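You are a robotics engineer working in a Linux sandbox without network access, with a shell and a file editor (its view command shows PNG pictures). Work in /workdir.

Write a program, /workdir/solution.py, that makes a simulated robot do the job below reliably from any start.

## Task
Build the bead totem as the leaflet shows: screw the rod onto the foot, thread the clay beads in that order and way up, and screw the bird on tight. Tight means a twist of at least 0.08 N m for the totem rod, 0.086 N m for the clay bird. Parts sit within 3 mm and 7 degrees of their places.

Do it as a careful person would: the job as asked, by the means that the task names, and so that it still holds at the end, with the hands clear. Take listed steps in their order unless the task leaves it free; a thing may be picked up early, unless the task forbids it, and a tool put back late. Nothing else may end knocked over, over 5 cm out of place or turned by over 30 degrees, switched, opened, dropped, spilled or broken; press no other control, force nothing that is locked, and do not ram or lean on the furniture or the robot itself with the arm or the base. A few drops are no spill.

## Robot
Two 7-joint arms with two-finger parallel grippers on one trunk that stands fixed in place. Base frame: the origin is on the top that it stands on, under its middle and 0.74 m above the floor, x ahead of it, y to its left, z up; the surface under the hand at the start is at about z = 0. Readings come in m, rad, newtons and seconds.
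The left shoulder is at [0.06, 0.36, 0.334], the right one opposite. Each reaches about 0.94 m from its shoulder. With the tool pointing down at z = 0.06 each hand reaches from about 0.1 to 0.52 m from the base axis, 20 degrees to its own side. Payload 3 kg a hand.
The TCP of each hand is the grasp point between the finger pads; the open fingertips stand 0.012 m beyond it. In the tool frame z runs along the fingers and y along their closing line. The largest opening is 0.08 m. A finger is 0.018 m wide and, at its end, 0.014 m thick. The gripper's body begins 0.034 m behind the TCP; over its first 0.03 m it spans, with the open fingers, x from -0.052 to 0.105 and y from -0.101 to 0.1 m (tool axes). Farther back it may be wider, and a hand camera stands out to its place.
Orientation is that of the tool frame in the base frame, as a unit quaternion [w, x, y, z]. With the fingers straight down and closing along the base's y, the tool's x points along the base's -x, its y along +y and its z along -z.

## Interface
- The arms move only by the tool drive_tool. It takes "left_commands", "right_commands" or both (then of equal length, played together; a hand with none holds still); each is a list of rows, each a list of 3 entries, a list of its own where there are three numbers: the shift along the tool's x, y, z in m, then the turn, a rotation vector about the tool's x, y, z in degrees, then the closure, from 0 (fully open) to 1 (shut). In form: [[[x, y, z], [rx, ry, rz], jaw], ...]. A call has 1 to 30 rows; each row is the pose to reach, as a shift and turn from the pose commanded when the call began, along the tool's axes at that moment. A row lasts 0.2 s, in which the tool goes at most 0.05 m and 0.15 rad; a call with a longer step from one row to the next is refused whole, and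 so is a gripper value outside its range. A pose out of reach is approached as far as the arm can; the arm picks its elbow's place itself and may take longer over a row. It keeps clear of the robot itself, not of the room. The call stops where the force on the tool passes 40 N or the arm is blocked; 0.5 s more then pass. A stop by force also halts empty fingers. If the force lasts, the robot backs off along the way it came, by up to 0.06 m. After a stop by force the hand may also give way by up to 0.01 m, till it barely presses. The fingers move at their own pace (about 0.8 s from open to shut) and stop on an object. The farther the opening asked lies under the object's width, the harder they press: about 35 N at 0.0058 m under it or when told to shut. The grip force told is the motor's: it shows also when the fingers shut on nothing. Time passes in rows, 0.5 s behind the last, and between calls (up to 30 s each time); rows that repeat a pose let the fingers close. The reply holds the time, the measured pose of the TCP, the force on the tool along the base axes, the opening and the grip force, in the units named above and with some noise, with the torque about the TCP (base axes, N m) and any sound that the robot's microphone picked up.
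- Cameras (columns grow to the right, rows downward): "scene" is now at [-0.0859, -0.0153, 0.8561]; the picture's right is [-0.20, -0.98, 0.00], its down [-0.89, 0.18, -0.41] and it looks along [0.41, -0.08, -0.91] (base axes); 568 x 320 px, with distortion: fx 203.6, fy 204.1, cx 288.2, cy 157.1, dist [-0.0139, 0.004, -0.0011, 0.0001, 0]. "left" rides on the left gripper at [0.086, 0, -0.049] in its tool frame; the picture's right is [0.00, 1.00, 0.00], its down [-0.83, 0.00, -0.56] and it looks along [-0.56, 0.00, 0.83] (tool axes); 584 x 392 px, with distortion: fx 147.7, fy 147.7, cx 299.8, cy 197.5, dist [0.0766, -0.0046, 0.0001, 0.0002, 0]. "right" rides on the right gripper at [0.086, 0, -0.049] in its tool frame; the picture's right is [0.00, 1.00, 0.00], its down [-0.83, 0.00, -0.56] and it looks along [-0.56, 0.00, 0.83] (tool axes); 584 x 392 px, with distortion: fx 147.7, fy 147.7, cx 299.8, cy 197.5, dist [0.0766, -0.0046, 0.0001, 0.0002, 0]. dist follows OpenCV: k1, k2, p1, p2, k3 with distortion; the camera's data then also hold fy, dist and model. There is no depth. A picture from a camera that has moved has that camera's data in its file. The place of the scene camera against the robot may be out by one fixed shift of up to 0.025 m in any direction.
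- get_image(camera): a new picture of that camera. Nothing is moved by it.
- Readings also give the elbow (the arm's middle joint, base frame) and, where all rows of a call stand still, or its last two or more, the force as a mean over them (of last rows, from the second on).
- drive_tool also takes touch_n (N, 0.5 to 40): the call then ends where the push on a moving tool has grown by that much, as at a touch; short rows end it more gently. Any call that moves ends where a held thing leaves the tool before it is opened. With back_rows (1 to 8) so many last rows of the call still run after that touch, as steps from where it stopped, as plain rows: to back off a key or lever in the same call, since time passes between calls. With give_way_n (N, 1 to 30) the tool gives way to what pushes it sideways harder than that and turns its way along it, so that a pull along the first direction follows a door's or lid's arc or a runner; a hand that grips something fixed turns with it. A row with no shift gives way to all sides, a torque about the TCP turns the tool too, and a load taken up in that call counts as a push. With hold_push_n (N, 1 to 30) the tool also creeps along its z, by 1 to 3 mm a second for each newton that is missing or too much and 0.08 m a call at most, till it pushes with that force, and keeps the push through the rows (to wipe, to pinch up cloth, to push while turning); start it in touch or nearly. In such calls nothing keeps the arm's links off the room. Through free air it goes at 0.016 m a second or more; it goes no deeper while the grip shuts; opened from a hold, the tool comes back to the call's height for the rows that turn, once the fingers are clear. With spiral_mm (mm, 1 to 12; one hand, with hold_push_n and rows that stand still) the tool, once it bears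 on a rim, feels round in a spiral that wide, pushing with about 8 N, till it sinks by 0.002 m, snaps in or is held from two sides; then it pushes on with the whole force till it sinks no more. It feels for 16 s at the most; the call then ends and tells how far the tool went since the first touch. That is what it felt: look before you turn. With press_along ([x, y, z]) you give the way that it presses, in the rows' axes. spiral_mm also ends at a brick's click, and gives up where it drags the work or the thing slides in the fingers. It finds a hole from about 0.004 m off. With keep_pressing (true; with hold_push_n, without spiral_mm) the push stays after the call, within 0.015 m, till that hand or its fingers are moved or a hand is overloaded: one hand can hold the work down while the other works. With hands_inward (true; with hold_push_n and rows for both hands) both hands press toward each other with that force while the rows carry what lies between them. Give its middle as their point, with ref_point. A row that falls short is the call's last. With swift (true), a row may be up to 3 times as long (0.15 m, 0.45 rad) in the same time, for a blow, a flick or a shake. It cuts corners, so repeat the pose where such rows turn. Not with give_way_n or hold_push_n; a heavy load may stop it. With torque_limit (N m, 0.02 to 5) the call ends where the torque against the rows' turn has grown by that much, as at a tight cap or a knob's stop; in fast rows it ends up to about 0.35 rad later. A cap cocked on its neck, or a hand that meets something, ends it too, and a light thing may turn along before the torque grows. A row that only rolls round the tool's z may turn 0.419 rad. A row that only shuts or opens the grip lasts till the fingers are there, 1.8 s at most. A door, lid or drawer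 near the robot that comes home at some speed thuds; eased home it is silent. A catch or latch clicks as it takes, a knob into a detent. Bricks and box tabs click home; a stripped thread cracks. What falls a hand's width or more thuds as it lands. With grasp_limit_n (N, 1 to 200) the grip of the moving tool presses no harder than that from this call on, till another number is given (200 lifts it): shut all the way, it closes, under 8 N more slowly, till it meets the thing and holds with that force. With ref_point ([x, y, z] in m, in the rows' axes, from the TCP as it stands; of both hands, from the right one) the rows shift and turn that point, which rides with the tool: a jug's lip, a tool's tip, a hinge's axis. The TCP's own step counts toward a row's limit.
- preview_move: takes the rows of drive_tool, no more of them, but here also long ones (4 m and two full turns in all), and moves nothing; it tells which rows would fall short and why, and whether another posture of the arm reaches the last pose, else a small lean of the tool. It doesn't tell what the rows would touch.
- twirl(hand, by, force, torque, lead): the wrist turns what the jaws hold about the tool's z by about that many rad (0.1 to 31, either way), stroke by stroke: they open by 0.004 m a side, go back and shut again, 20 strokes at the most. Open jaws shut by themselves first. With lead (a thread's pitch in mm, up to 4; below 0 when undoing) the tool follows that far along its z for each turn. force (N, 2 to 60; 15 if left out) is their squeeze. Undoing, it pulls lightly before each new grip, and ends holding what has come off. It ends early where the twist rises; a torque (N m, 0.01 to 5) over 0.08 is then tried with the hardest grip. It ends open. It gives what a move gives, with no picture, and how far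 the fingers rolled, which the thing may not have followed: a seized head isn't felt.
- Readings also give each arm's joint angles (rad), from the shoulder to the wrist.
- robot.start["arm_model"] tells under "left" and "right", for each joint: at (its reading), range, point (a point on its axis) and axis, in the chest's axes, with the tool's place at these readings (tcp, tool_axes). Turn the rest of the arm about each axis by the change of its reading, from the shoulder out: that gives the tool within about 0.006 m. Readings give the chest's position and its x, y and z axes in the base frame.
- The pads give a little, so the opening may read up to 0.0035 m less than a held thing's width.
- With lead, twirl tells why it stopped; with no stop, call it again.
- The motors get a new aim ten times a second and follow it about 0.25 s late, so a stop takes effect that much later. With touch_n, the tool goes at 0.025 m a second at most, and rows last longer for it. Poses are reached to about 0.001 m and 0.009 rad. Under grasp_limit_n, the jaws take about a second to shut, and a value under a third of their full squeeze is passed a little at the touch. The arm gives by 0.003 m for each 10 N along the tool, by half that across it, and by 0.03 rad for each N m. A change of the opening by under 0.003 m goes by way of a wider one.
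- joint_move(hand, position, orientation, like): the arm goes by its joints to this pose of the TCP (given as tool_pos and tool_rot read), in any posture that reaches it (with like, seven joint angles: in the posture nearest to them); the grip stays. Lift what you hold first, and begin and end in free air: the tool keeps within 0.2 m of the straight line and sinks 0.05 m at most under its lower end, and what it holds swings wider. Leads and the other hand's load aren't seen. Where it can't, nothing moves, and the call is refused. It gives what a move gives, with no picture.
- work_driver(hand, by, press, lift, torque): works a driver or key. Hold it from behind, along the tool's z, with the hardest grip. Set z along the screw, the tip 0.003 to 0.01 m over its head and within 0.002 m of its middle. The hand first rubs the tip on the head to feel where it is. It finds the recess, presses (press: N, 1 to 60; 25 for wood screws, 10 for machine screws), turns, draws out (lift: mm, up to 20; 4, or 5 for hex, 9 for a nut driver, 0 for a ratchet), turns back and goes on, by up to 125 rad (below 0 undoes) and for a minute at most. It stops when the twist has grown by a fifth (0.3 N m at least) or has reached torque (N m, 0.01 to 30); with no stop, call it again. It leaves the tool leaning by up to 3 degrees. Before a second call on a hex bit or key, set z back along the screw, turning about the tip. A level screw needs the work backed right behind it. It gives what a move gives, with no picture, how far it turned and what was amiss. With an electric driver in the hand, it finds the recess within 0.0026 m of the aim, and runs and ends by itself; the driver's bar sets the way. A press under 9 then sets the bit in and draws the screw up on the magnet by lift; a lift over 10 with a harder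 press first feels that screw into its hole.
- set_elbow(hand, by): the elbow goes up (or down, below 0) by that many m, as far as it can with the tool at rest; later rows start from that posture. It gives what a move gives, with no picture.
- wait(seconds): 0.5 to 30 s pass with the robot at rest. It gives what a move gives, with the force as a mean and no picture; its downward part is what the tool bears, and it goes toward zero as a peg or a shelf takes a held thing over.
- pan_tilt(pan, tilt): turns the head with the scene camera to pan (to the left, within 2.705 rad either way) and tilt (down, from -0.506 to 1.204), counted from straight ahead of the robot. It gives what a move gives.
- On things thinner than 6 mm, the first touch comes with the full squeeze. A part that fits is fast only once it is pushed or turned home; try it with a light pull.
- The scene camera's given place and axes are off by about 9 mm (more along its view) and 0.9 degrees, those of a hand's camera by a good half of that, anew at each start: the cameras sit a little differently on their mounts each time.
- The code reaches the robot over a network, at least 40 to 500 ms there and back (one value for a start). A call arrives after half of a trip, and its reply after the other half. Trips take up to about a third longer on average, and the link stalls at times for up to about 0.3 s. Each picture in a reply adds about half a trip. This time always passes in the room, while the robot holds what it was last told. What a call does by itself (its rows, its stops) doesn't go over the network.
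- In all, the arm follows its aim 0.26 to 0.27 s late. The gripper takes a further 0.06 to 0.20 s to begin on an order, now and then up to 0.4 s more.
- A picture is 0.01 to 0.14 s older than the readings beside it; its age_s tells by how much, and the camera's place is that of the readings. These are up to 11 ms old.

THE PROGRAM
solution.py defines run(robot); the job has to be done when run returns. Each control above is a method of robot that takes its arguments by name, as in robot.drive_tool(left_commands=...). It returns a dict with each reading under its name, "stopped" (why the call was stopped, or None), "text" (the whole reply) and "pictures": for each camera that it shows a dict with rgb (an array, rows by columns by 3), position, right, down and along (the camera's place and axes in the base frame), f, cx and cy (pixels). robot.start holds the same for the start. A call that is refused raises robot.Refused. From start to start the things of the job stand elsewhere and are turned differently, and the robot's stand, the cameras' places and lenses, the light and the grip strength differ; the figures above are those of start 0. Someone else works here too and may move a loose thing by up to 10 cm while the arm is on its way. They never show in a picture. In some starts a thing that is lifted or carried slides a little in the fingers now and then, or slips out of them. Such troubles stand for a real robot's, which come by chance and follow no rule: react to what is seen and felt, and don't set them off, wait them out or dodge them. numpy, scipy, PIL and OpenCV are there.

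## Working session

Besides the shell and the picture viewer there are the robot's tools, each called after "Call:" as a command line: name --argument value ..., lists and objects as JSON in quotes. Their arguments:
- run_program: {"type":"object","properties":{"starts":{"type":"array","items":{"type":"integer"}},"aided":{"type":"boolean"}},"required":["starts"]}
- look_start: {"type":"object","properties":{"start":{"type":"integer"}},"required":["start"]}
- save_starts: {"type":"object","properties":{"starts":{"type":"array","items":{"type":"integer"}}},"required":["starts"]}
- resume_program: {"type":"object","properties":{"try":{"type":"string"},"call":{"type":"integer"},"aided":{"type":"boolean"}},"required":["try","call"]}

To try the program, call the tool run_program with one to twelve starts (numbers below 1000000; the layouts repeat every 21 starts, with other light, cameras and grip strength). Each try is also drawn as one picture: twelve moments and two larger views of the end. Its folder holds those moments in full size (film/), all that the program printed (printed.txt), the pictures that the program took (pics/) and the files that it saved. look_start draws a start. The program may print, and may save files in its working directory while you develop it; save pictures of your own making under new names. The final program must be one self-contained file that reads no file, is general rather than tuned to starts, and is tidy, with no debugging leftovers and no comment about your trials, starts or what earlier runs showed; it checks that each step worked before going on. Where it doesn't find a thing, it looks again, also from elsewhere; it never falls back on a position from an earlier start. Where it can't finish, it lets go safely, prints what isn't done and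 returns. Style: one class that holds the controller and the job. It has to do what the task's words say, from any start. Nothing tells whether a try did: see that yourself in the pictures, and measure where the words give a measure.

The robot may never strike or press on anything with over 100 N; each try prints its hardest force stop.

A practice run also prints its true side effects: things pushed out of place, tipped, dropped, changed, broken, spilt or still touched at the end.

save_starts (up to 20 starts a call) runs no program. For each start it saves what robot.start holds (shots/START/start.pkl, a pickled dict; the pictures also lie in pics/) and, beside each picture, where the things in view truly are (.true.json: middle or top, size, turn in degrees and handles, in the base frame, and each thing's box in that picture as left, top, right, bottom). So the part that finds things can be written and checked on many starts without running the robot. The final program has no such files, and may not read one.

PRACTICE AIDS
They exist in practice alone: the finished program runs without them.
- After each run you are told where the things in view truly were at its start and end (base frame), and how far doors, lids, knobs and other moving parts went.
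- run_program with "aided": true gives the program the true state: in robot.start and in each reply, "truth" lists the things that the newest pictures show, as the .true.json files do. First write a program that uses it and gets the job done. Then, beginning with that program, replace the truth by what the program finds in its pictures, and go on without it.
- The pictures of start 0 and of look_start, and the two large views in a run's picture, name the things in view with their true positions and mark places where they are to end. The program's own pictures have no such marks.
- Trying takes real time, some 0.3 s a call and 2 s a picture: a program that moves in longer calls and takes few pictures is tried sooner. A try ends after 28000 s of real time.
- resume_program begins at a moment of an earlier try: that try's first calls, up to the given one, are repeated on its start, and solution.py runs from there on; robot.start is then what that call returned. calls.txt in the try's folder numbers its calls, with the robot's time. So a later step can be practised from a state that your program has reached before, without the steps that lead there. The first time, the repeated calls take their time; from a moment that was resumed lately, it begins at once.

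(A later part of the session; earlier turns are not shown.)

```bash
cd /workdir && cat src/0_head.py src/1_geom.py src/2_shapes.py src/3_plan.py
```

```text
"""Builds the bead totem: screws the rod onto the foot, threads the beads, screws the bird on.

A pose is a 4 x 4 matrix in the base frame. The frame of a part lies in the middle of its
underside, with z up along its bore; the bird looks along its x. Lengths are in metres, except in
the outlines of the parts and of the robot, which are in millimetres.
"""
from types import SimpleNamespace

import cv2
import numpy as np
from scipy import ndimage
from scipy.optimize import least_squares
from scipy.spatial.transform import Rotation

HANDS = ("left", "right")
SIDE = {"left": 1, "right": -1}
OTHER = {"left": "right", "right": "left"}
UP = np.array([0.0, 0.0, 1.0])

# The beads as the leaflet orders them, from the bottom up.
BEADS = ("drum", "ball", "flower", "bowl", "barrel", "block", "wheel", "cone")
PARTS = ("rod", *BEADS, "bird")

# Turned outlines as (radius, height) pairs, the way up that the leaflet shows.
PROFILES = {
    "foot": [(67.5, 0), (67.5, 22), (36, 32)],
    "drum": [(22, 0), (26.2, 1.6), (26.2, 18.2), (10, 20)],
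    "ball": [(12.2, 0), (17, 5.5), (19.2, 11.3), (19.2, 18.7), (17, 24.5), (12.7, 30)],
    "bowl": [(10.8, 0), (21.2, 7.4), (22.8, 13.3), (23.8, 19.4), (9, 21)],
    "barrel": [(10.8, 0), (13.7, 4), (13.8, 13.2), (10.7, 18)],
    "wheel": [(9, 0), (21.5, 2.5), (21.9, 12), (9, 16)],
    "cone": [(20.3, 0), (20.6, 6.8), (9.7, 24)],
    "bore": [(5.2, 0)],
}
# Per part: its width between the pads, the lowest and highest level at which it is that wide, and
# the number of directions round its axis from which it is gripped.
GRIPS = {
    "rod": (0.008, 0.147, 0.177, 16), "drum": (0.054, 0.002, 0.018, 16), "ball": (0.040, 0.011, 0.019, 16),
    "flower": (0.052, 0.001, 0.015, 8), "bowl": (0.048, 0.012, 0.020, 16), "barrel": (0.028, 0.004, 0.014, 16),
    "block": (0.032, 0.001, 0.019, 4), "wheel": (0.044, 0.003, 0.012, 16), "cone": (0.042, 0.000, 0.008, 16),
    "bird": (0.026, 0.017, 0.025, 2),
}
BIRD_HEAD = np.array([0.014, 0.0, 0.038])
HOLDER_TOP, FOOT_TOP, STUD_TOP, NUT_TOP = 0.012, 0.032, 0.043, 0.048
ROD_SHOULDER, BIRD_SEAT, ROD_TOP = 0.209, 0.213, 0.223
LEAFLET_WIDTH, LEAFLET_DEPTH, LEAFLET_HEIGHT = 0.42, 0.145, 0.265
# The turns, in degrees about its x and y, by which a part can lie fallen over.
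FALLEN = {"rod": [(0, 93)], "ball": [(0, 50), (0, 70), (0, 90)], "bowl": [(0, 78), (0, 180)],
          "cone": [(0, 126), (0, 180)], "bird": [(88, 0), (-88, 0)]}

PITCH = 0.001
THREAD_LENGTH = {"rod": 0.0064, "bird": 0.0042}
SNUG_NM = 0.07
# The twists tried in turn, as a weak grip or the loose foot may slip under the higher ones.
TIGHT_NM = (0.135, 0.135, 0.135, 0.11, 0.095)

# Colours as ranges of hue (degrees), saturation and value, once the table has been brought to its own.
TABLE_RGB = np.array([0.72, 0.58, 0.42])
COLOURS = {
    "table": ((27, 40), (0.32, 0.58), (0.4, 1)), "paper": ((0, 360), (0, 0.27), (0.5, 2)),
    "foot": ((10, 25), (0.25, 0.66), (0.2, 0.9)), "rod": ((33, 60), (0.58, 1), (0.3, 2)),
    "drum": ((205, 240), (0.18, 1), (0.15, 2)), "ball": ((38, 58), (0.53, 1), (0.3, 2)),
    "flower": ((325, 358), (0.16, 0.7), (0.4, 2)), "bowl": ((85, 145), (0.16, 1), (0.15, 2)),
    "barrel": ((0, 360), (0, 0.29), (0.3, 2)), "block": ((262, 320), (0.14, 1), (0.15, 2)),
    "wheel": ((155, 195), (0.18, 1), (0.15, 2)), "cone": ((-8, 15), (0.5, 1), (0.25, 2)),
    "bird": ((19, 33), (0.56, 1), (0.45, 2)), "rod ends": ((33, 60), (0.58, 1), (0.3, 2)),
}
YAW_CHOICES = {"flower": range(0, 45, 5), "block": range(0, 90, 10), "bird": range(0, 360, 15)}
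MAP_AREA, MAP_CELL = ((-0.15, 0.85), (-0.85, 0.95)), 0.0025
WORK_RANGE = 0.66  # how far round the foot the table is searched
LANDMARKS = {"rod": "rod ends"}  # what is measured from close by, where it is not the whole part
# The scores of a match that tell a thing from the table and from things like it.
LEAST_SCORE = {**dict.fromkeys(("foot", *PARTS), 0.55), "barrel": 0.75, "rod": 0.75, "rod ends": 0.34}
# Poses of the left hand that look over the table, as (x, y, z, yaw, tilt); the right hand mirrors them.
SURVEY = [(0.40, 0.40, 0.33, 180, 15), (0.33, 0.10, 0.31, 175, -5), (0.30, 0.10, 0.31, 135, 40),
          (0.33, 0.16, 0.31, 80, 0), (0.38, 0.08, 0.31, 15, 20), (0.33, 0.05, 0.31, -70, 10)]
ATTEMPTS = 10

PAD = np.array([0.0, 0.0, 0.003])  # middle of the finger pads in the tool frame
FULL_OPENING, EMPTY_OPENING = 0.08, 0.0066
CARRY_N, PIVOT_N = 20.0, 4.0
LOWERING_TILT = np.radians(74)  # the hand and its camera then pass beside the rod
RELEASE_GAPS = (0.004, 0.02, 0.04)
CARRY_CEILING, CARRY_RANGE = 0.38, 0.54  # parts are carried low and over the table
PARKED = (0.2, -0.1, -0.9, 1.7, 0.0, 1.5, -0.8)

# The arm's links as (length, offset, twist) and the distance from the wrist to the TCP.
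LINKS = [(0, 0.334, 0), (0, 0, -90), (0, 0.316, 90), (0.0825, 0, 90), (-0.0825, 0.384, -90),
         (0, 0, 90), (0.088, 0, 90)]
WRIST_TO_TCP = 0.207
# Balls that cover the right arm, as (link, x, y, z, radius); link 6 is the tool frame.
# The left arm is its mirror image.
ARM_BALLS = np.array(
    [(0, 0, 0, -250, 72), (0, 0, 0, -180, 66), (0, 0, -15, -115, 66), (0, 0, -70, 0, 68),
     (1, 0, 0, 0, 66), (1, 0, 0, 70, 68), (1, 0, -115, 15, 66), (1, 0, -180, 0, 64),
     (2, 0, 0, -80, 62), (2, 82, 55, 0, 62), (3, 0, 0, 0, 60), (3, 0, 0, 55, 62),
     (3, -82, 80, 0, 62), (4, 0, 0, -230, 60), (4, 0, 52, -185, 50), (4, 0, 78, -130, 38),
     (4, 0, 90, -75, 40), (4, 0, 80, 0, 60), (4, 0, 30, 0, 56), (5, 0, 0, 10, 54),
     (5, 45, 10, 0, 52), (5, 88, 42, 0, 52), (5, 88, 0, 0, 52), (5, 88, -35, 0, 50),
     (6, 0, 0, -130, 50), (6, 0, -65, -130, 30), (6, 0, 70, -110, 22), (6, 0, 0, -90, 35)]
    + [(6, 0, y, z, 27) for y in (-80, -55, -28, 0, 28, 55, 80) for z in (-56, -86)]
    + [(6, 91, 0, -65, 21), (6, 62, 0, -78, 14), (6, 40, 0, -87, 14),
       (6, -40, -7, -53, 17), (6, -40, 7, -53, 17), (6, -40, 0, -68, 21)], float)
# Balls that cover a finger, as (y beyond its pad, z, radius).
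FINGER_BALLS = np.array([(7, 4, 11), (13, -12, 13), (14, -27, 15)], float)
# Balls that cover the camera post and the feet of the arms, in the base frame.
STAND_BALLS = np.array(
    [(0, 0, 15, 64), (0, 0, 55, 56)]
    + [(x, y, 100, 18) for x in range(-115, 66, 20) for y in (-12, 12)]
    + [(-0.22 * z, 0, 100 + z, 32) for z in range(20, 660, 40)] + [(-120, 0, 840, 120)]
    + [(x, y, 45, 88) for x in (-20, 50) for y in (-360, 360)], float)


class TotemBuilder:
    """The controller and the job."""

    def __init__(self, robot):
        self.robot = robot
        self.now = robot.start
        self.random = np.random.default_rng(1)
        model = robot.start["arm_model"]
        self.limits = {hand: np.array(model[hand]["range"]).T for hand in HANDS}
        self.shoulders = {hand: np.array(model[hand]["point"][0][:2]) for hand in HANDS}
        self.jaw = dict.fromkeys(HANDS, 0.0)
        self.camera_error = {hand: np.eye(4) for hand in HANDS}
        self.gain = dict.fromkeys(HANDS, 1 / 235)
        self.shapes = self.make_shapes()
        self.places = {}  # poses of the things that stand on the table
        self.held = dict.fromkeys(HANDS)  # name and pose in the tool frame of what a hand holds
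        self.taken_from = np.eye(4)
        self.mounted = []
        self.loose = []
        self.leaflets = []
        self.clutter = np.zeros((0, 4))

    # ------------------------------------------------------------------ geometry

    @staticmethod
    def frame(position=(0, 0, 0), turn=(0, 0, 0)):
        pose = np.eye(4)
        pose[:3, :3] = Rotation.from_rotvec(np.array(turn, float)).as_matrix()
        pose[:3, 3] = position
        return pose

    @staticmethod
    def apply(pose, points):
        return np.asarray(points) @ pose[:3, :3].T + pose[:3, 3]

    @staticmethod
    def shifted(pose, shift):
        moved = np.array(pose)
        moved[..., :3, 3] += shift
        return moved

    @staticmethod
    def at_height(pose, z):
        moved = np.array(pose)
        moved[..., 2, 3] = z
        return moved

    @staticmethod
    def turn_of(pose):
        return Rotation.from_matrix(pose[..., :3, :3]).as_rotvec()

    @staticmethod
    def yaw_of(pose):
        return np.arctan2(pose[1, 0], pose[0, 0])

    @staticmethod
    def tilt_of(pose):
        return np.arccos(np.clip(pose[2, 2], -1, 1))

    @staticmethod
    def lean_of(tool):
        """How far the fingers are tilted from straight down toward the side of the camera."""
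        return np.arctan2(tool[2, 0], -tool[2, 2])

    def about(self, point, turn):
        """The motion that turns about a point."""
        return self.frame(point, turn) @ self.frame(-np.asarray(point))

    def pointing(self, position, yaw, tilt=0.0):
        """A tool pose with the camera toward yaw and the fingers tilted that way from straight down."""
        return (self.frame(position, yaw * UP) @ self.frame(turn=(np.pi, 0, 0))
                @ self.frame(turn=(0, tilt, 0)))

    def between(self, start, goal, share):
        """The pose on the way on which the middle of the pads goes straight."""
        pad = self.frame(PAD)
        step = np.linalg.inv(start @ pad) @ goal @ pad
        part = np.zeros_like(step) + np.eye(4)
        part[..., :3, :3] = Rotation.from_rotvec(share * self.turn_of(step)).as_matrix()
        part[..., :3, 3] = share * step[..., :3, 3]
        return start @ pad @ part @ self.frame(-PAD)

    @staticmethod
    def make_shapes():
        """Per part, the corner points of the convex pieces that it is made of."""
        def turned(profile, count=36):
            angles = np.linspace(0, 2 * np.pi, count, endpoint=False)
            return np.array([(r * np.cos(a), r * np.sin(a), z) for r, z in profile for a in angles])

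        sphere = turned([(np.cos(a), np.sin(a)) for a in np.linspace(-1.45, 1.45, 13)], 24)
        cube = np.array([(x, y, z) for x in (-1, 1) for y in (-1, 1) for z in (-1, 1)])
        shapes = {name: [turned(profile)] for name, profile in PROFILES.items()}
        tip = turned([(2.9, 177), (2.9, 189.7), (2, 191)], 24)
        shapes["rod"] = [turned([(12, 0), (12, 16)], 24), turned([(4, 16), (4, 177)], 24), tip]
        shapes["rod ends"] = [turned([(11.7, 16)]), tip]
        shapes["block"] = [np.vstack([cube * (edge + (15, 15, 9)) for edge in np.eye(3)]) + (0, 0, 10)]
        shapes["flower"] = [turned([(20, 0), (20, 16)], 16)] + [
            turned([(9.6, 0), (9.6, 16)], 16) + (17.6 * np.cos(a), 17.6 * np.sin(a), 0)
            for a in (np.arange(8) + 0.5) * np.pi / 4]
        shapes["bird"] = [turned([(11.6, 0), (11.6, 14)], 24), sphere * (21.5, 13.1, 11.8) + (0, 0, 23),
                          sphere * 8.3 + 1000 * BIRD_HEAD,
                          Rotation.from_rotvec((0, 0.58, 0)).apply(cube * (10, 5.9, 2.9)) + (-21.8, 0, 32)]
        shapes["leaflet"] = [1000 * np.array([(up * LEAFLET_DEPTH, side * LEAFLET_WIDTH / 2, up * LEAFLET_HEIGHT)
                                              for up in (0, 1) for side in (-1, 1)])]
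        return {name: [piece / 1000 for piece in pieces] for name, pieces in shapes.items()}

    def height(self, name):
        return np.vstack(self.shapes[name])[:, 2].max()

    def radius(self, name):
        return np.linalg.norm(np.vstack(self.shapes[name])[:, :2], axis=1).max()

    def middle(self, name, pose):
        return self.apply(pose, self.height(name) / 2 * UP)

    def from_foot(self, points):
        return np.linalg.norm(points[..., :2] - self.places["foot"][:2, 3], axis=-1)

    def resting(self, name, pose, spot=(0, 0, 0)):
        """The pose shifted so that the part lies on the table with its main piece over a spot."""
        main = self.apply(pose, self.shapes[name][name == "bird"]).mean(0)
        return self.shifted(pose, np.subtract(spot, (*main[:2], self.apply(pose, np.vstack(self.shapes[name]))[:, 2].min())))

    def seat(self, name):
        """The pose in which a part belongs on the foot."""
        if name in BEADS:
            z = NUT_TOP + sum(self.height(bead) for bead in BEADS[:BEADS.index(name)])
        else:
            z = FOOT_TOP if name == "rod" else BIRD_SEAT
        return self.frame((*self.places["foot"][:2, 3], z))

    # ------------------------------------------------------------------ arm model and planning

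    def link_frames(self, hand, joints):
        """The frames of all links for each row of joint angles, and the Jacobians."""
        side = -SIDE[hand]
        signs = np.array([side, 1, side, -1, side, -1, side])
        angles = np.atleast_2d(joints) * signs + [0, 0, 0, 0, 0, np.pi, np.pi]
        pose, frames = self.frame((*self.shoulders[hand], 0)), []
        for (length, offset, twist), angle in zip(LINKS, angles.T):
            spin = np.tile(np.eye(4), (len(angle), 1, 1))
            spin[:, 0, 0] = spin[:, 1, 1] = np.cos(angle)
            spin[:, 1, 0], spin[:, 0, 1], spin[:, 2, 3] = np.sin(angle), -np.sin(angle), offset
            cos, sin = np.cos(np.radians(twist)), np.sin(np.radians(twist))
            bend = np.array([[1, 0, 0, length], [0, cos, -sin, 0], [0, sin, cos, 0], [0, 0, 0, 1]])
            pose = pose @ bend @ spin
            frames.append(pose)
        frames = np.stack(frames, 1)
        frames[:, 6, :3, 3] += WRIST_TO_TCP * frames[:, 6, :3, 2]
        axes = frames[:, :, :3, 2] * signs[:, None]
        levers = frames[:, 6:, :3, 3] - frames[:, :, :3, 3]
        return frames, np.concatenate([np.cross(axes, levers), axes], 2).transpose(0, 2, 1)

    def solve(self, hand, joints, goals, rounds=4):
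        """Joint angles that reach the goals with the least change, as the arm itself picks them."""
        joints = np.array(joints, float, ndmin=2)
        for _ in range(rounds):
            frames, jacobian = self.link_frames(hand, joints)
            tool = frames[:, 6]
            miss = np.hstack([(goals - tool)[:, :3, 3],
                              self.turn_of(goals[..., :3, :3] @ tool[:, :3, :3].transpose(0, 2, 1))])
            back = jacobian.transpose(0, 2, 1)
            step = (back @ np.linalg.solve(jacobian @ back + 1e-4 * np.eye(6), miss[..., None]))[..., 0]
            joints += step * np.minimum(1, 0.4 / (abs(step).max(1, keepdims=True) + 1e-9))
        return joints, abs(miss).max(1) < 1e-3

    def arm_balls(self, hand, joints, opening):
        """Middles and radii of the balls that cover the arm; the six of the fingers come last."""
        fingers = [(6, 0, side * (500 * opening + y), z, r) for y, z, r in FINGER_BALLS for side in (1, -1)]
        balls = np.vstack([ARM_BALLS, fingers])
        link = balls[:, 0].astype(int)
        balls[np.arange(len(balls)), 2 + link % 2] *= -SIDE[hand]
        frames = self.link_frames(hand, joints)[0][:, link]
        middles = np.einsum("nbij,bj->nbi", frames[..., :3, :3], balls[:, 1:4] / 1000) + frames[..., :3, 3]
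        return middles, balls[:, 4] / 1000

    def columns(self, skip=()):
        """What stands on the table, as upright cylinders (x, y, radius, height)."""
        columns = list(self.clutter)
        things = {name: pose for name, pose in self.places.items() if name not in skip}
        if "totem" not in skip:
            things.update({name: self.seat(name) for name in self.mounted})
        for name, pose in things.items():
            for piece in self.shapes[name]:
                points = self.apply(pose, piece)
                middle = (points.min(0) + points.max(0))[:2] / 2
                columns.append((*middle, np.linalg.norm(points[:, :2] - middle, axis=1).max(), points[:, 2].max()))
        return np.array(columns).reshape(-1, 4)

    def room_distance(self, points, skip=()):
        """The distance from each point to the nearest thing on the table, or to what has not been looked at."""
        if "foot" not in self.places:
            return points[..., 2] - np.where(points[..., 0] > 0.2, LEAFLET_HEIGHT, 0.2)
        nearest = np.hypot((WORK_RANGE - self.from_foot(points)).clip(0), (points[..., 2] - 0.2).clip(0))
        for x, y, radius, height in self.columns(skip):
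            beside = np.hypot(points[..., 0] - x, points[..., 1] - y) - radius
            above = points[..., 2] - height
            nearest = np.minimum(nearest, np.hypot(beside.clip(0), above.clip(0))
                                 + np.maximum(beside, above).clip(None, 0))
        for pose in self.leaflets:
            x, y, z = np.moveaxis(self.apply(np.linalg.inv(pose), points), -1, 0)
            face = (z * LEAFLET_DEPTH - x * LEAFLET_HEIGHT) / np.hypot(LEAFLET_DEPTH, LEAFLET_HEIGHT)
            wedge = np.max([face, x - LEAFLET_DEPTH, z - LEAFLET_HEIGHT], 0).clip(0)
            nearest = np.minimum(nearest, np.hypot(wedge, (abs(y) - LEAFLET_WIDTH / 2).clip(0)) - 0.008)
        return nearest

    def clearance(self, hand, joints, opening, skip=()):
        """For each row of joint angles, the least room left beyond the safety margins."""
        def gaps(middles, radii, others, other_radii):
            squares = ((middles ** 2).sum(-1)[..., None] + (others ** 2).sum(-1)[..., None, :]
                       - 2 * middles @ np.swapaxes(others, -1, -2))
            return (np.sqrt(squares.clip(0)) - radii[:, None] - other_radii).min((1, 2))

        balls, radii = self.arm_balls(hand, joints, opening)
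        link = np.append(ARM_BALLS[:, 0], [7] * 6)
        moving, outer, gripper = link >= 2, link >= 5, link >= 6
        forearm = (link == 4) & (np.append(ARM_BALLS[:, 3], [0] * 6) < 0)
        padded = radii + np.select([link == 7, link == 6], [0.002, 0.003], 0.015)
        other, other_radii = self.arm_balls(OTHER[hand], self.joints(OTHER[hand]), FULL_OPENING)
        room = [(self.room_distance(balls[:, gripper], skip) - padded[gripper]).min(1),
                (self.room_distance(balls[:, moving & ~gripper]) - padded[moving & ~gripper]).min(1),
                (balls[..., 2] - padded)[:, moving & (link < 7)].min(1),
                gaps(balls[:, moving], padded[moving] + 0.004, STAND_BALLS[:, :3] / 1000, STAND_BALLS[:, 3] / 1000),
                gaps(balls[:, moving], radii[moving] + 0.022, other, other_radii),
                gaps(balls[:, outer], radii[outer] + 0.01, balls[:, ~moving], radii[~moving]),
                gaps(balls[:, gripper], radii[gripper], balls[:, forearm], radii[forearm]) * 2]
        if self.held[hand] and "load" not in skip:
            name, grip = self.held[hand]
            corners = self.apply(grip, np.vstack(self.shapes[name])[::7])
            tools = self.link_frames(hand, joints)[0][:, 6]
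            load = corners @ tools[:, :3, :3].transpose(0, 2, 1) + tools[:, None, :3, 3]
            room += [np.minimum(self.room_distance(load, skip), load[..., 2]).min(1) - 0.01,
                     CARRY_CEILING - tools[:, 2, 3],
                     CARRY_RANGE - np.linalg.norm(tools[:, :2, 3] - self.places["foot"][:2, 3], axis=1)]
        return np.min(room, 0)

    def joint_room(self, hand, joints):
        low, high = self.limits[hand]
        return np.minimum(joints - low, high - joints).min(-1)

    def postures(self, hand, goals, count):
        """Several postures for each goal: the index of the goal and the joint angles of each."""
        index = np.repeat(np.arange(len(goals)), count)
        reach = (goals[:, :2, 3] - WRIST_TO_TCP * goals[:, :2, 2] - self.shoulders[hand])[index]
        swing = np.tile(np.linspace(-1.3, 1.3, count), len(goals))
        seeds = self.random.normal([0, 0.2, 0, 2.2, 0, 1.0, -0.8], [0.1, 0.4, 0.1, 0.2, 1.3, 0.4, 1.5], (len(index), 7))
        seeds[:, 0] += swing - SIDE[hand] * np.arctan2(reach[:, 1], reach[:, 0])
        seeds[:, 2] -= swing
        joints, reached = self.solve(hand, seeds, goals[index], 30)
        middle = self.limits[hand].mean(0)
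        joints = (joints - middle + np.pi) % (2 * np.pi) - np.pi + middle
        usable = reached & (self.joint_room(hand, joints) > 0.025)
        return index[usable], joints[usable]

    def rate_routes(self, hand, routes, opening, skip=(), count=8):
        """The ways in which the arm can follow routes of tool poses, the best first."""
        routes = np.array(routes)
        index, first = self.postures(hand, routes[:, 0], count)
        joints, clear, slack = first, np.ones(len(index)), np.ones(len(index))
        stops = [routes[:, 0]]
        for start, goal in zip(np.swapaxes(routes, 0, 1), np.swapaxes(routes, 0, 1)[1:]):
            step = np.linalg.inv(start) @ goal
            size = max(np.linalg.norm(step[:, :3, 3], axis=1).max() / 0.03,
                       np.linalg.norm(self.turn_of(step), axis=1).max() / 0.2)
            stops += [self.between(start, goal, share) for share in np.linspace(0, 1, int(size) + 2)[1:]]
        for stop in stops:
            if not len(index):
                return []
            before, (joints, reached) = joints, self.solve(hand, joints, stop[index])
            clear = np.minimum(clear, self.clearance(hand, joints, opening, skip))
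            slack = np.min([slack, self.joint_room(hand, joints), joints[:, 3] - 0.67], 0)
            keep = reached & (clear > 0) & (slack > 0.025) & (abs(joints - before).max(1) < 0.55)
            index, first, joints, clear, slack = (values[keep] for values in (index, first, joints, clear, slack))
        costs = 4 * np.exp(-clear / 0.008) + 3 * np.exp(-slack / 0.15) + 0.25 * first[:, 2] ** 2
        return [SimpleNamespace(hand=hand, index=index[k], route=routes[index[k]], first=first[k],
                                last=joints[k], cost=costs[k]) for k in np.argsort(costs)]

    def joint_path(self, hand, goal):
        """Postures that lead to the goal along clear straight lines in joint space, or None."""
        opening, (low, high) = self.opening(hand), self.limits[hand]
        ends = np.array([self.joints(hand), goal])
        at_ends = self.clearance(hand, ends, opening) - 0.004
        floor = min(*self.link_frames(hand, ends)[0][:, 6, 2, 3], 0.25) - 0.01

        def advance(start, aim):
            """The farthest posture toward the aim, and whether it is the aim itself."""
            line = np.linspace(start, aim, int(abs(aim - start).max() / 0.03) + 2)
            needed = (at_ends + 0.02 * abs(line[:, None] - ends).max(2)).min(1).clip(None, 0.015)
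            too_low = self.link_frames(hand, line)[0][:, 6, 2, 3] < floor
            blocked = np.flatnonzero(too_low | (self.clearance(hand, line, opening) <= needed))
            return (line[max(blocked[0] - 2, 0)], False) if len(blocked) else (aim, True)

        def nearest(paths, joints):
            return min(paths, key=lambda path: np.linalg.norm(path[-1] - joints))

        def straightened(path):
            reach = next((k for k in range(len(path) - 1, 1, -1) if advance(path[0], path[k])[1]), 1)
            return [path[reach]] + (straightened(path[reach:]) if reach < len(path) - 1 else [])

        if advance(*ends)[1]:
            return [goal]
        trees = [[ends[0]]], [[goal]]
        for attempt in range(1200):
            side = attempt % 2
            if attempt % 4 < 2:
                path = trees[side][self.random.integers(len(trees[side]))]
                tool = self.link_frames(hand, path[-1])[0][0, 6] @ self.frame(turn=self.random.normal(0, 0.25, 3))
                aim = self.solve(hand, path[-1] + self.random.normal(0, 0.15, 7),
                                 self.shifted(tool, self.random.normal(0.06 * UP, 0.06)))[0][0]
            else:
                aim = self.random.normal(self.random.dirichlet((1, 1)) @ ends, self.random.uniform(0.1, 1))
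                path = nearest(trees[side], aim)
            reached = advance(path[-1], aim.clip(low + 0.06, high - 0.06))[0]
            if abs(reached - path[-1]).max() > 0.05:
                facing = nearest(trees[1 - side], reached)
                met, joined = advance(facing[-1], reached)
                if joined:
                    return straightened((path + [reached] + facing[::-1])[::1 - 2 * side])
                trees[side].append(path + [reached])
                if abs(met - facing[-1]).max() > 0.05:
                    trees[1 - side].append(facing + [met])
        return None
```

```bash
cd /workdir && cat src/4_move.py src/5_see.py
```

```text
    # ------------------------------------------------------------------ moving

    def tool(self, hand):
        w, x, y, z = self.now[hand + "_tool_rot"]
        return self.frame(self.now[hand + "_tool_pos"], Rotation.from_quat([x, y, z, w]).as_rotvec())

    def joints(self, hand):
        return np.array(self.now[hand + "_joint angles"])

    def opening(self, hand):
        return self.now[hand + "_opening"]

    def command(self, control, **arguments):
        """Calls a control of the robot and tells why it stopped, if it did."""
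        self.now = getattr(self.robot, control)(**arguments)
        return self.now["stopped"]

    def row(self, hand, step):
        return [step[:3, 3].tolist(), np.degrees(self.turn_of(step)).tolist(), self.jaw[hand]]

    def move(self, hand, goal, speed=0.15, **options):
        """Moves the tool straight to a pose and lets it come to rest; tells why it stopped, if it did."""
        for _ in range(6):
            step = np.linalg.inv(self.tool(hand)) @ goal
            size = max(np.linalg.norm(step[:3, 3]) / (0.2 * speed),
                       np.linalg.norm(self.turn_of(step)) / min(0.14, 0.05 + speed / 2))
            shares = np.linspace(0, 1, int(size) + 2)[1:]
            rows = [self.row(hand, self.between(np.eye(4), step, share)) for share in shares[:28]]
            stopped = self.command("drive_tool", **{hand + "_commands": rows + rows[-1:] * 2}, **options)
            if stopped or len(shares) <= 28:
                return stopped
        return "the pose is out of reach"

    def settle(self, hand, goal, within=0.0005, speed=0.1):
        """Moves to a pose and takes out what the arm leaves over sideways."""
        for _ in range(4):
            stopped = self.move(hand, goal, speed)
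            tool = self.tool(hand)
            miss = (tool - goal)[:3, 3] * (1, 1, 0.4)
            if stopped or (np.linalg.norm(miss) < within and np.linalg.norm((tool - goal)[:3, 2]) < 0.012):
                break
        return stopped

    def set_jaw(self, hand, opening, force=200.0):
        self.jaw[hand] = float(np.clip(1 - opening / FULL_OPENING, 0, 1))
        self.command("drive_tool", **{hand + "_commands": [self.row(hand, np.eye(4))] * 2}, grasp_limit_n=force)

    def joint_line(self, hand, goal, splits=3):
        """Goes to a posture by the joints, in pieces on which the tool goes nearly straight."""
        start = self.joints(hand)
        poses = self.link_frames(hand, np.linspace(start, goal, 20))[0][:, 6]
        track = poses[:, :3, 3]
        bulge = np.linalg.norm(track - np.linspace(track[0], track[-1], 20), axis=1).max()
        if not splits or (bulge < 0.17 and track[:, 2].min() > track[[0, -1], 2].min() - 0.04):
            x, y, z, w = Rotation.from_matrix(poses[-1, :3, :3]).as_quat().tolist()
            try:
                self.command("joint_move", hand=hand, position=track[-1].tolist(), orientation=[w, x, y, z],
                             like=goal.tolist())
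                return abs(self.joints(hand) - goal).max() < 0.2
            except self.robot.Refused:
                if not splits:
                    return False
        return self.joint_line(hand, (start + goal) / 2, splits - 1) and self.joint_line(hand, goal, splits - 1)

    def travel(self, hand, goal):
        """Takes the arm to a posture round everything known; tells whether it got there."""
        if abs(self.joints(hand) - goal).max() < 0.01:
            return True
        path = self.joint_path(hand, goal)
        return path is not None and all(self.joint_line(hand, joints) for joints in path)

    def enter(self, ways):
        """Travels to the start of the best of these ways that can be reached, and returns that way."""
        ways = sorted(ways, key=lambda way: way.cost + 0.15 * np.linalg.norm(way.first - self.joints(way.hand)))
        return next((way for way in ways[:5] if self.travel(way.hand, way.first)), None)

    def park(self, hand):
        """Takes a hand up and out to its own side, clear of the work and of the other arm."""
        return self.travel(hand, np.array(PARKED))

    # ------------------------------------------------------------------ cameras

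    def look(self, hand):
        """A new view from a hand's camera, taken at rest."""
        self.command("wait", seconds=0.5)
        return self.make_view(hand, self.robot.get_image(camera=hand)["pictures"][hand])

    def make_view(self, hand, picture):
        """A picture with its camera, the robot as it stood, and its colours set right by the table's."""
        stated = self.frame(picture["position"])
        stated[:3, :3] = np.column_stack([picture["right"], picture["down"], picture["along"]])
        arms = [self.arm_balls(arm, self.joints(arm), self.opening(arm)) for arm in HANDS]
        balls = np.vstack([STAND_BALLS / 1000] + [np.column_stack([middles[0], radii - 0.002]) for middles, radii in arms])
        view = SimpleNamespace(
            hand=hand, stated=stated, pose=stated @ self.camera_error[hand], rgb=np.ascontiguousarray(picture["rgb"]),
            focus=np.array([picture["f"], picture.get("fy", picture["f"])]),
            centre=np.array([picture["cx"], picture["cy"]]), lens=np.array(picture.get("dist", np.zeros(5)), float),
            robot=balls[np.linalg.norm(balls[:, :3] - stated[:3, 3], axis=1) > balls[:, 3] + 0.035], masks={})
        table = self.grid((0.1, 0.42), (-0.5, 0.4), 0.01).reshape(-1, 3)
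        wood = self.sample(view.rgb, self.project(view, table[self.visible(view, table)]))
        if len(wood) > 150:
            self.gain[hand] = TABLE_RGB / np.median(wood, 0)
        balanced = (view.rgb * self.gain[hand]).astype(np.float32)
        view.hsv = cv2.cvtColor(balanced, cv2.COLOR_RGB2HSV)
        view.lab = cv2.cvtColor(cv2.GaussianBlur(0.85 * balanced, (0, 0), 0.5), cv2.COLOR_RGB2Lab) * np.float32([0.4, 1, 1])
        return view

    @staticmethod
    def grid(xs, ys, step, z=0.0):
        x, y = np.meshgrid(np.arange(*xs, step), np.arange(*ys, step), indexing="ij")
        return np.dstack([x, y, np.full_like(x, z)])

    @staticmethod
    def project(view, points):
        local = (np.asarray(points) - view.pose[:3, 3]) @ view.pose[:3, :3]
        flat = local[..., :2] / np.maximum(local[..., 2:], 0.36 * np.linalg.norm(local[..., :2], axis=-1, keepdims=True))
        square = (flat ** 2).sum(-1, keepdims=True)
        k1, k2, p1, p2, k3 = view.lens
        bent = flat * (1 + square * (k1 + square * (k2 + square * k3)) + 2 * flat @ [[p2], [p1]]) + square * [p2, p1]
        return bent * view.focus + view.centre

    @staticmethod
    def sample(image, pixels):
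        if not pixels.size:
            return np.zeros(pixels.shape[:-1] + image.shape[2:])
        values = cv2.remap(image, np.float32(pixels).reshape(len(pixels), -1, 2), None, cv2.INTER_CUBIC,
                           borderMode=cv2.BORDER_REPLICATE)
        return values.reshape(pixels.shape[:-1] + image.shape[2:])

    @staticmethod
    def mask(view, colour):
        """Where the view shows this colour."""
        if colour not in view.masks:
            (first, last), (palest, purest), (darkest, brightest) = COLOURS[colour]
            hue, purity, light = np.moveaxis(view.hsv, -1, 0)
            view.masks[colour] = np.float32(((hue - first) % 360 <= last - first) & (purity >= palest)
                                            & (purity <= purest) & (light >= darkest) & (light <= brightest))
        return view.masks[colour]

    def visible(self, view, points, things=()):
        """Which points lie in the picture, hidden neither by the robot, a leaflet nor these (name, pose) pairs."""
        pixels, eye = self.project(view, points), view.pose[:3, 3]
        seen = ((pixels > 3) & (pixels < np.array(view.rgb.shape[1::-1]) - 4)).all(1)
        balls = np.vstack([view.robot] + [(*self.middle(name, pose), self.radius(name)) for name, pose in things])
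        rays, toward = points - eye, balls[:, :3] - eye
        lengths = (rays ** 2).sum(1, keepdims=True)
        along = rays @ toward.T
        share = (along / lengths).clip(0, 1)
        seen &= ((toward ** 2).sum(1) - 2 * share * along + share ** 2 * lengths > balls[:, 3] ** 2).all(1)
        for pose in self.leaflets:
            start, steps = self.apply(np.linalg.inv(pose), eye), rays @ pose[:3, :3]
            normal = np.array([-LEAFLET_HEIGHT, 0, LEAFLET_DEPTH])
            share = -(start @ normal) / (steps @ normal + 1e-12)
            _, y, z = (start + share[:, None] * steps).T
            seen &= (share < 0) | (share > 1.02) | (abs(y) > LEAFLET_WIDTH / 2 + 0.01) | (z > LEAFLET_HEIGHT + 0.01)
        return seen

    def calibrate(self, hand, views):
        """Finds how the camera sits on its mount, and tells whether the views had enough in common for that.

        The rays to a spot that is seen in two views have to meet.
        """
        finder, spots = cv2.SIFT_create(contrastThreshold=0.015, enable_precise_upscale=True), []
        for view in views:
            keys, marks = finder.detectAndCompute(cv2.cvtColor(view.rgb, cv2.COLOR_RGB2GRAY), None)
            flat = (np.array([key.pt for key in keys]) - view.centre) / view.focus
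            flat = cv2.undistortPointsIter(flat[:, None], np.eye(3), view.lens, None, None, (3, 60, 1e-8))[:, 0]
            rays = np.column_stack([flat, np.ones(len(flat))])
            spots.append((rays / np.linalg.norm(rays, axis=1, keepdims=True), np.sqrt(marks / marks.sum(1, keepdims=True))))
        pairs = [((i, j), (spots[i][0][best.queryIdx], spots[j][0][best.trainIdx]))
                 for i in range(len(views)) for j in range(i)
                 for best, second in cv2.BFMatcher().knnMatch(spots[i][1], spots[j][1], k=2)
                 if best.distance < 0.8 * second.distance]
        if len(pairs) < 60:
            return False
        index, rays = (np.array(column) for column in zip(*pairs))
        stated = np.array([view.stated for view in views])

        def misses(error, chosen):
            poses = (stated @ self.frame(error[:3], error[3:]))[index[chosen]]
            one, two = np.einsum("nvij,nvj->vni", poses[..., :3, :3], rays[chosen])
            base = poses[:, 0, :3, 3] - poses[:, 1, :3, 3]
            scale = np.sqrt((np.cross(one, base) ** 2 + np.cross(two, base) ** 2).sum(1))
            return views[0].focus[0] * (np.cross(one, two) * base).sum(1) / scale

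        error = np.zeros(6)
        for gate, noise in ((6, 1), (1.5, 0.2), (0.8, 0.12)):
            chosen = abs(misses(error, slice(None))) < gate
            error = least_squares(misses, error, args=(chosen,), loss="cauchy", f_scale=noise, x_scale="jac").x
        self.camera_error[hand] = self.frame(error[:3], error[3:])
        for view in views:
            view.pose = view.stated @ self.camera_error[hand]
        return chosen.sum() > 80

    # ------------------------------------------------------------------ matching shapes to views

    def rim(self, view, piece, pose):
        """Points along the outline of a convex piece, their pixels and the outward directions there."""
        pixels = self.project(view, self.apply(pose, piece))
        order = cv2.convexHull(np.float32(pixels), returnPoints=False)[:, 0]
        order = np.append(order, order[0])
        sides = np.diff(pixels[order], axis=0)
        lengths = np.linalg.norm(sides, axis=1, keepdims=True) + 1e-9
        run = np.append(0, np.cumsum(lengths))
        steps = np.arange(0, run[-1], max(1.5, run[-1] / 300))
        points = np.column_stack([np.interp(steps, run, values) for values in piece[order].T])
        outward = (sides[:, ::-1] * (1, -1) / lengths)[np.searchsorted(run[1:-1], steps)]
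        return points, self.project(view, self.apply(pose, points)), outward

    def outline(self, view, name, pose):
        """Points along the visible outline of a thing and round a bead's bore, the outward directions there, and which are the bore's."""
        rims = [self.rim(view, piece, pose) for piece in self.shapes[name]]
        outermost = [np.min([(pixels @ outward.T - (rim * outward).sum(1)).max(1) for _, rim, outward in rims], 0) > -0.01
                     for _, pixels, _ in rims]
        count = sum(map(len, outermost))
        level = self.apply(np.linalg.inv(pose), view.pose[:3, 3])[2]
        face = np.clip(level, 0, self.height(name))
        if name in BEADS and abs(level - face) > 0.2 * np.linalg.norm((view.pose - pose)[:3, 3]):
            rims.append(self.rim(view, self.shapes["bore"][0] + face * UP, pose))
        points, _, normals = map(np.vstack, zip(*rims))
        seen = self.visible(view, self.apply(pose, points), self.others(name))
        seen[:count] &= np.concatenate(outermost)
        return points[seen], normals[seen], np.flatnonzero(seen) >= count

    def edges(self, view, name, pose, reach):
        """The outline with the sharpest change of colour within reach (pixels) of each point."""
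        points, normals, _ = self.outline(view, name, pose)
        pixels, steps = self.project(view, self.apply(pose, points)), np.arange(-reach - 0.5, reach + 0.51, 0.25)
        across = self.sample(view.lab, pixels[:, None] + steps[:, None] * normals[:, None])
        change = np.linalg.norm(across[:, 4:] - across[:, :-4], axis=2)
        peak = change.argmax(1)
        weights = (peak > 0) * (peak < change.shape[1] - 1) * (change.max(1) / 5).clip(0, 1)
        return points, normals, pixels + steps[peak + 2, None] * normals, weights

    def match(self, views, name, poses, shifts=np.zeros((1, 3))):
        """Tries each pose with each shift. Returns the best score, about 1 at most, and that pose.

        An outline scores where it lies on an edge with the thing's colour inside and not outside,
        a bore where it is darker than its rim. Of the rod, only the nut has a colour.
        """
        scores = np.zeros((len(poses), len(shifts)))
        for row, pose in zip(scores, poses):
            darker = []
            for view in views:
                points, normals, bore = self.outline(view, name, self.shifted(pose, shifts.mean(0)))
                pixels = self.project(view, self.apply(pose, points) + shifts[:, None])
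                step, colour = (self.sample(image, pixels - 1.3 * normals) - self.sample(image, pixels + 1.3 * normals)
                                for image in (view.lab, self.mask(view, name)))
                edge = 1 - 5 / (5 + np.linalg.norm(step, axis=2))
                fits = 1.1 * edge + 1.5 * colour if name == "rod" else 0.6 * edge + 0.4 * colour
                row += fits @ ~bore / ((~bore).sum() + 1) / len(views)
                darker += list(np.tanh(-step[:, bore, 0].T / 4))
            row += 0.25 * sum(darker) / (len(darker) + 3)
        pose, shift = np.unravel_index(scores.argmax(), scores.shape)
        return scores.max(), self.shifted(poses[pose], shifts[shift])

    def varied(self, pose, axes, change):
        """The pose shifted and turned by six numbers that count in the given frame."""
        return axes @ self.frame(change[:3], change[3:]) @ np.linalg.inv(axes) @ pose

    def fit(self, views, name, pose, axes, spread, reaches=(2.5, 1.5)):
        """Lays the outline of a thing on the edges in the views. The spread tells how far off the pose may be."""
        spread, change = np.array(spread), np.zeros(6)
        for reach in reaches:
            found = [self.edges(view, name, self.varied(pose, axes, change * spread), reach) for view in views]

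            def misses(trial, found=found):
                moved = self.varied(pose, axes, trial * spread)
                off = np.concatenate([((self.project(view, self.apply(moved, points)) - pixels) * normals).sum(1) * weights
                                      for view, (points, normals, pixels, weights) in zip(views, found)])
                return np.append(0.4 * np.sign(off) * np.sqrt(np.log1p((off / 0.4) ** 2)), trial)

            change = least_squares(misses, change, diff_step=None, ftol=1e-4, max_nfev=15).x
        return self.varied(pose, axes, change * spread)
```

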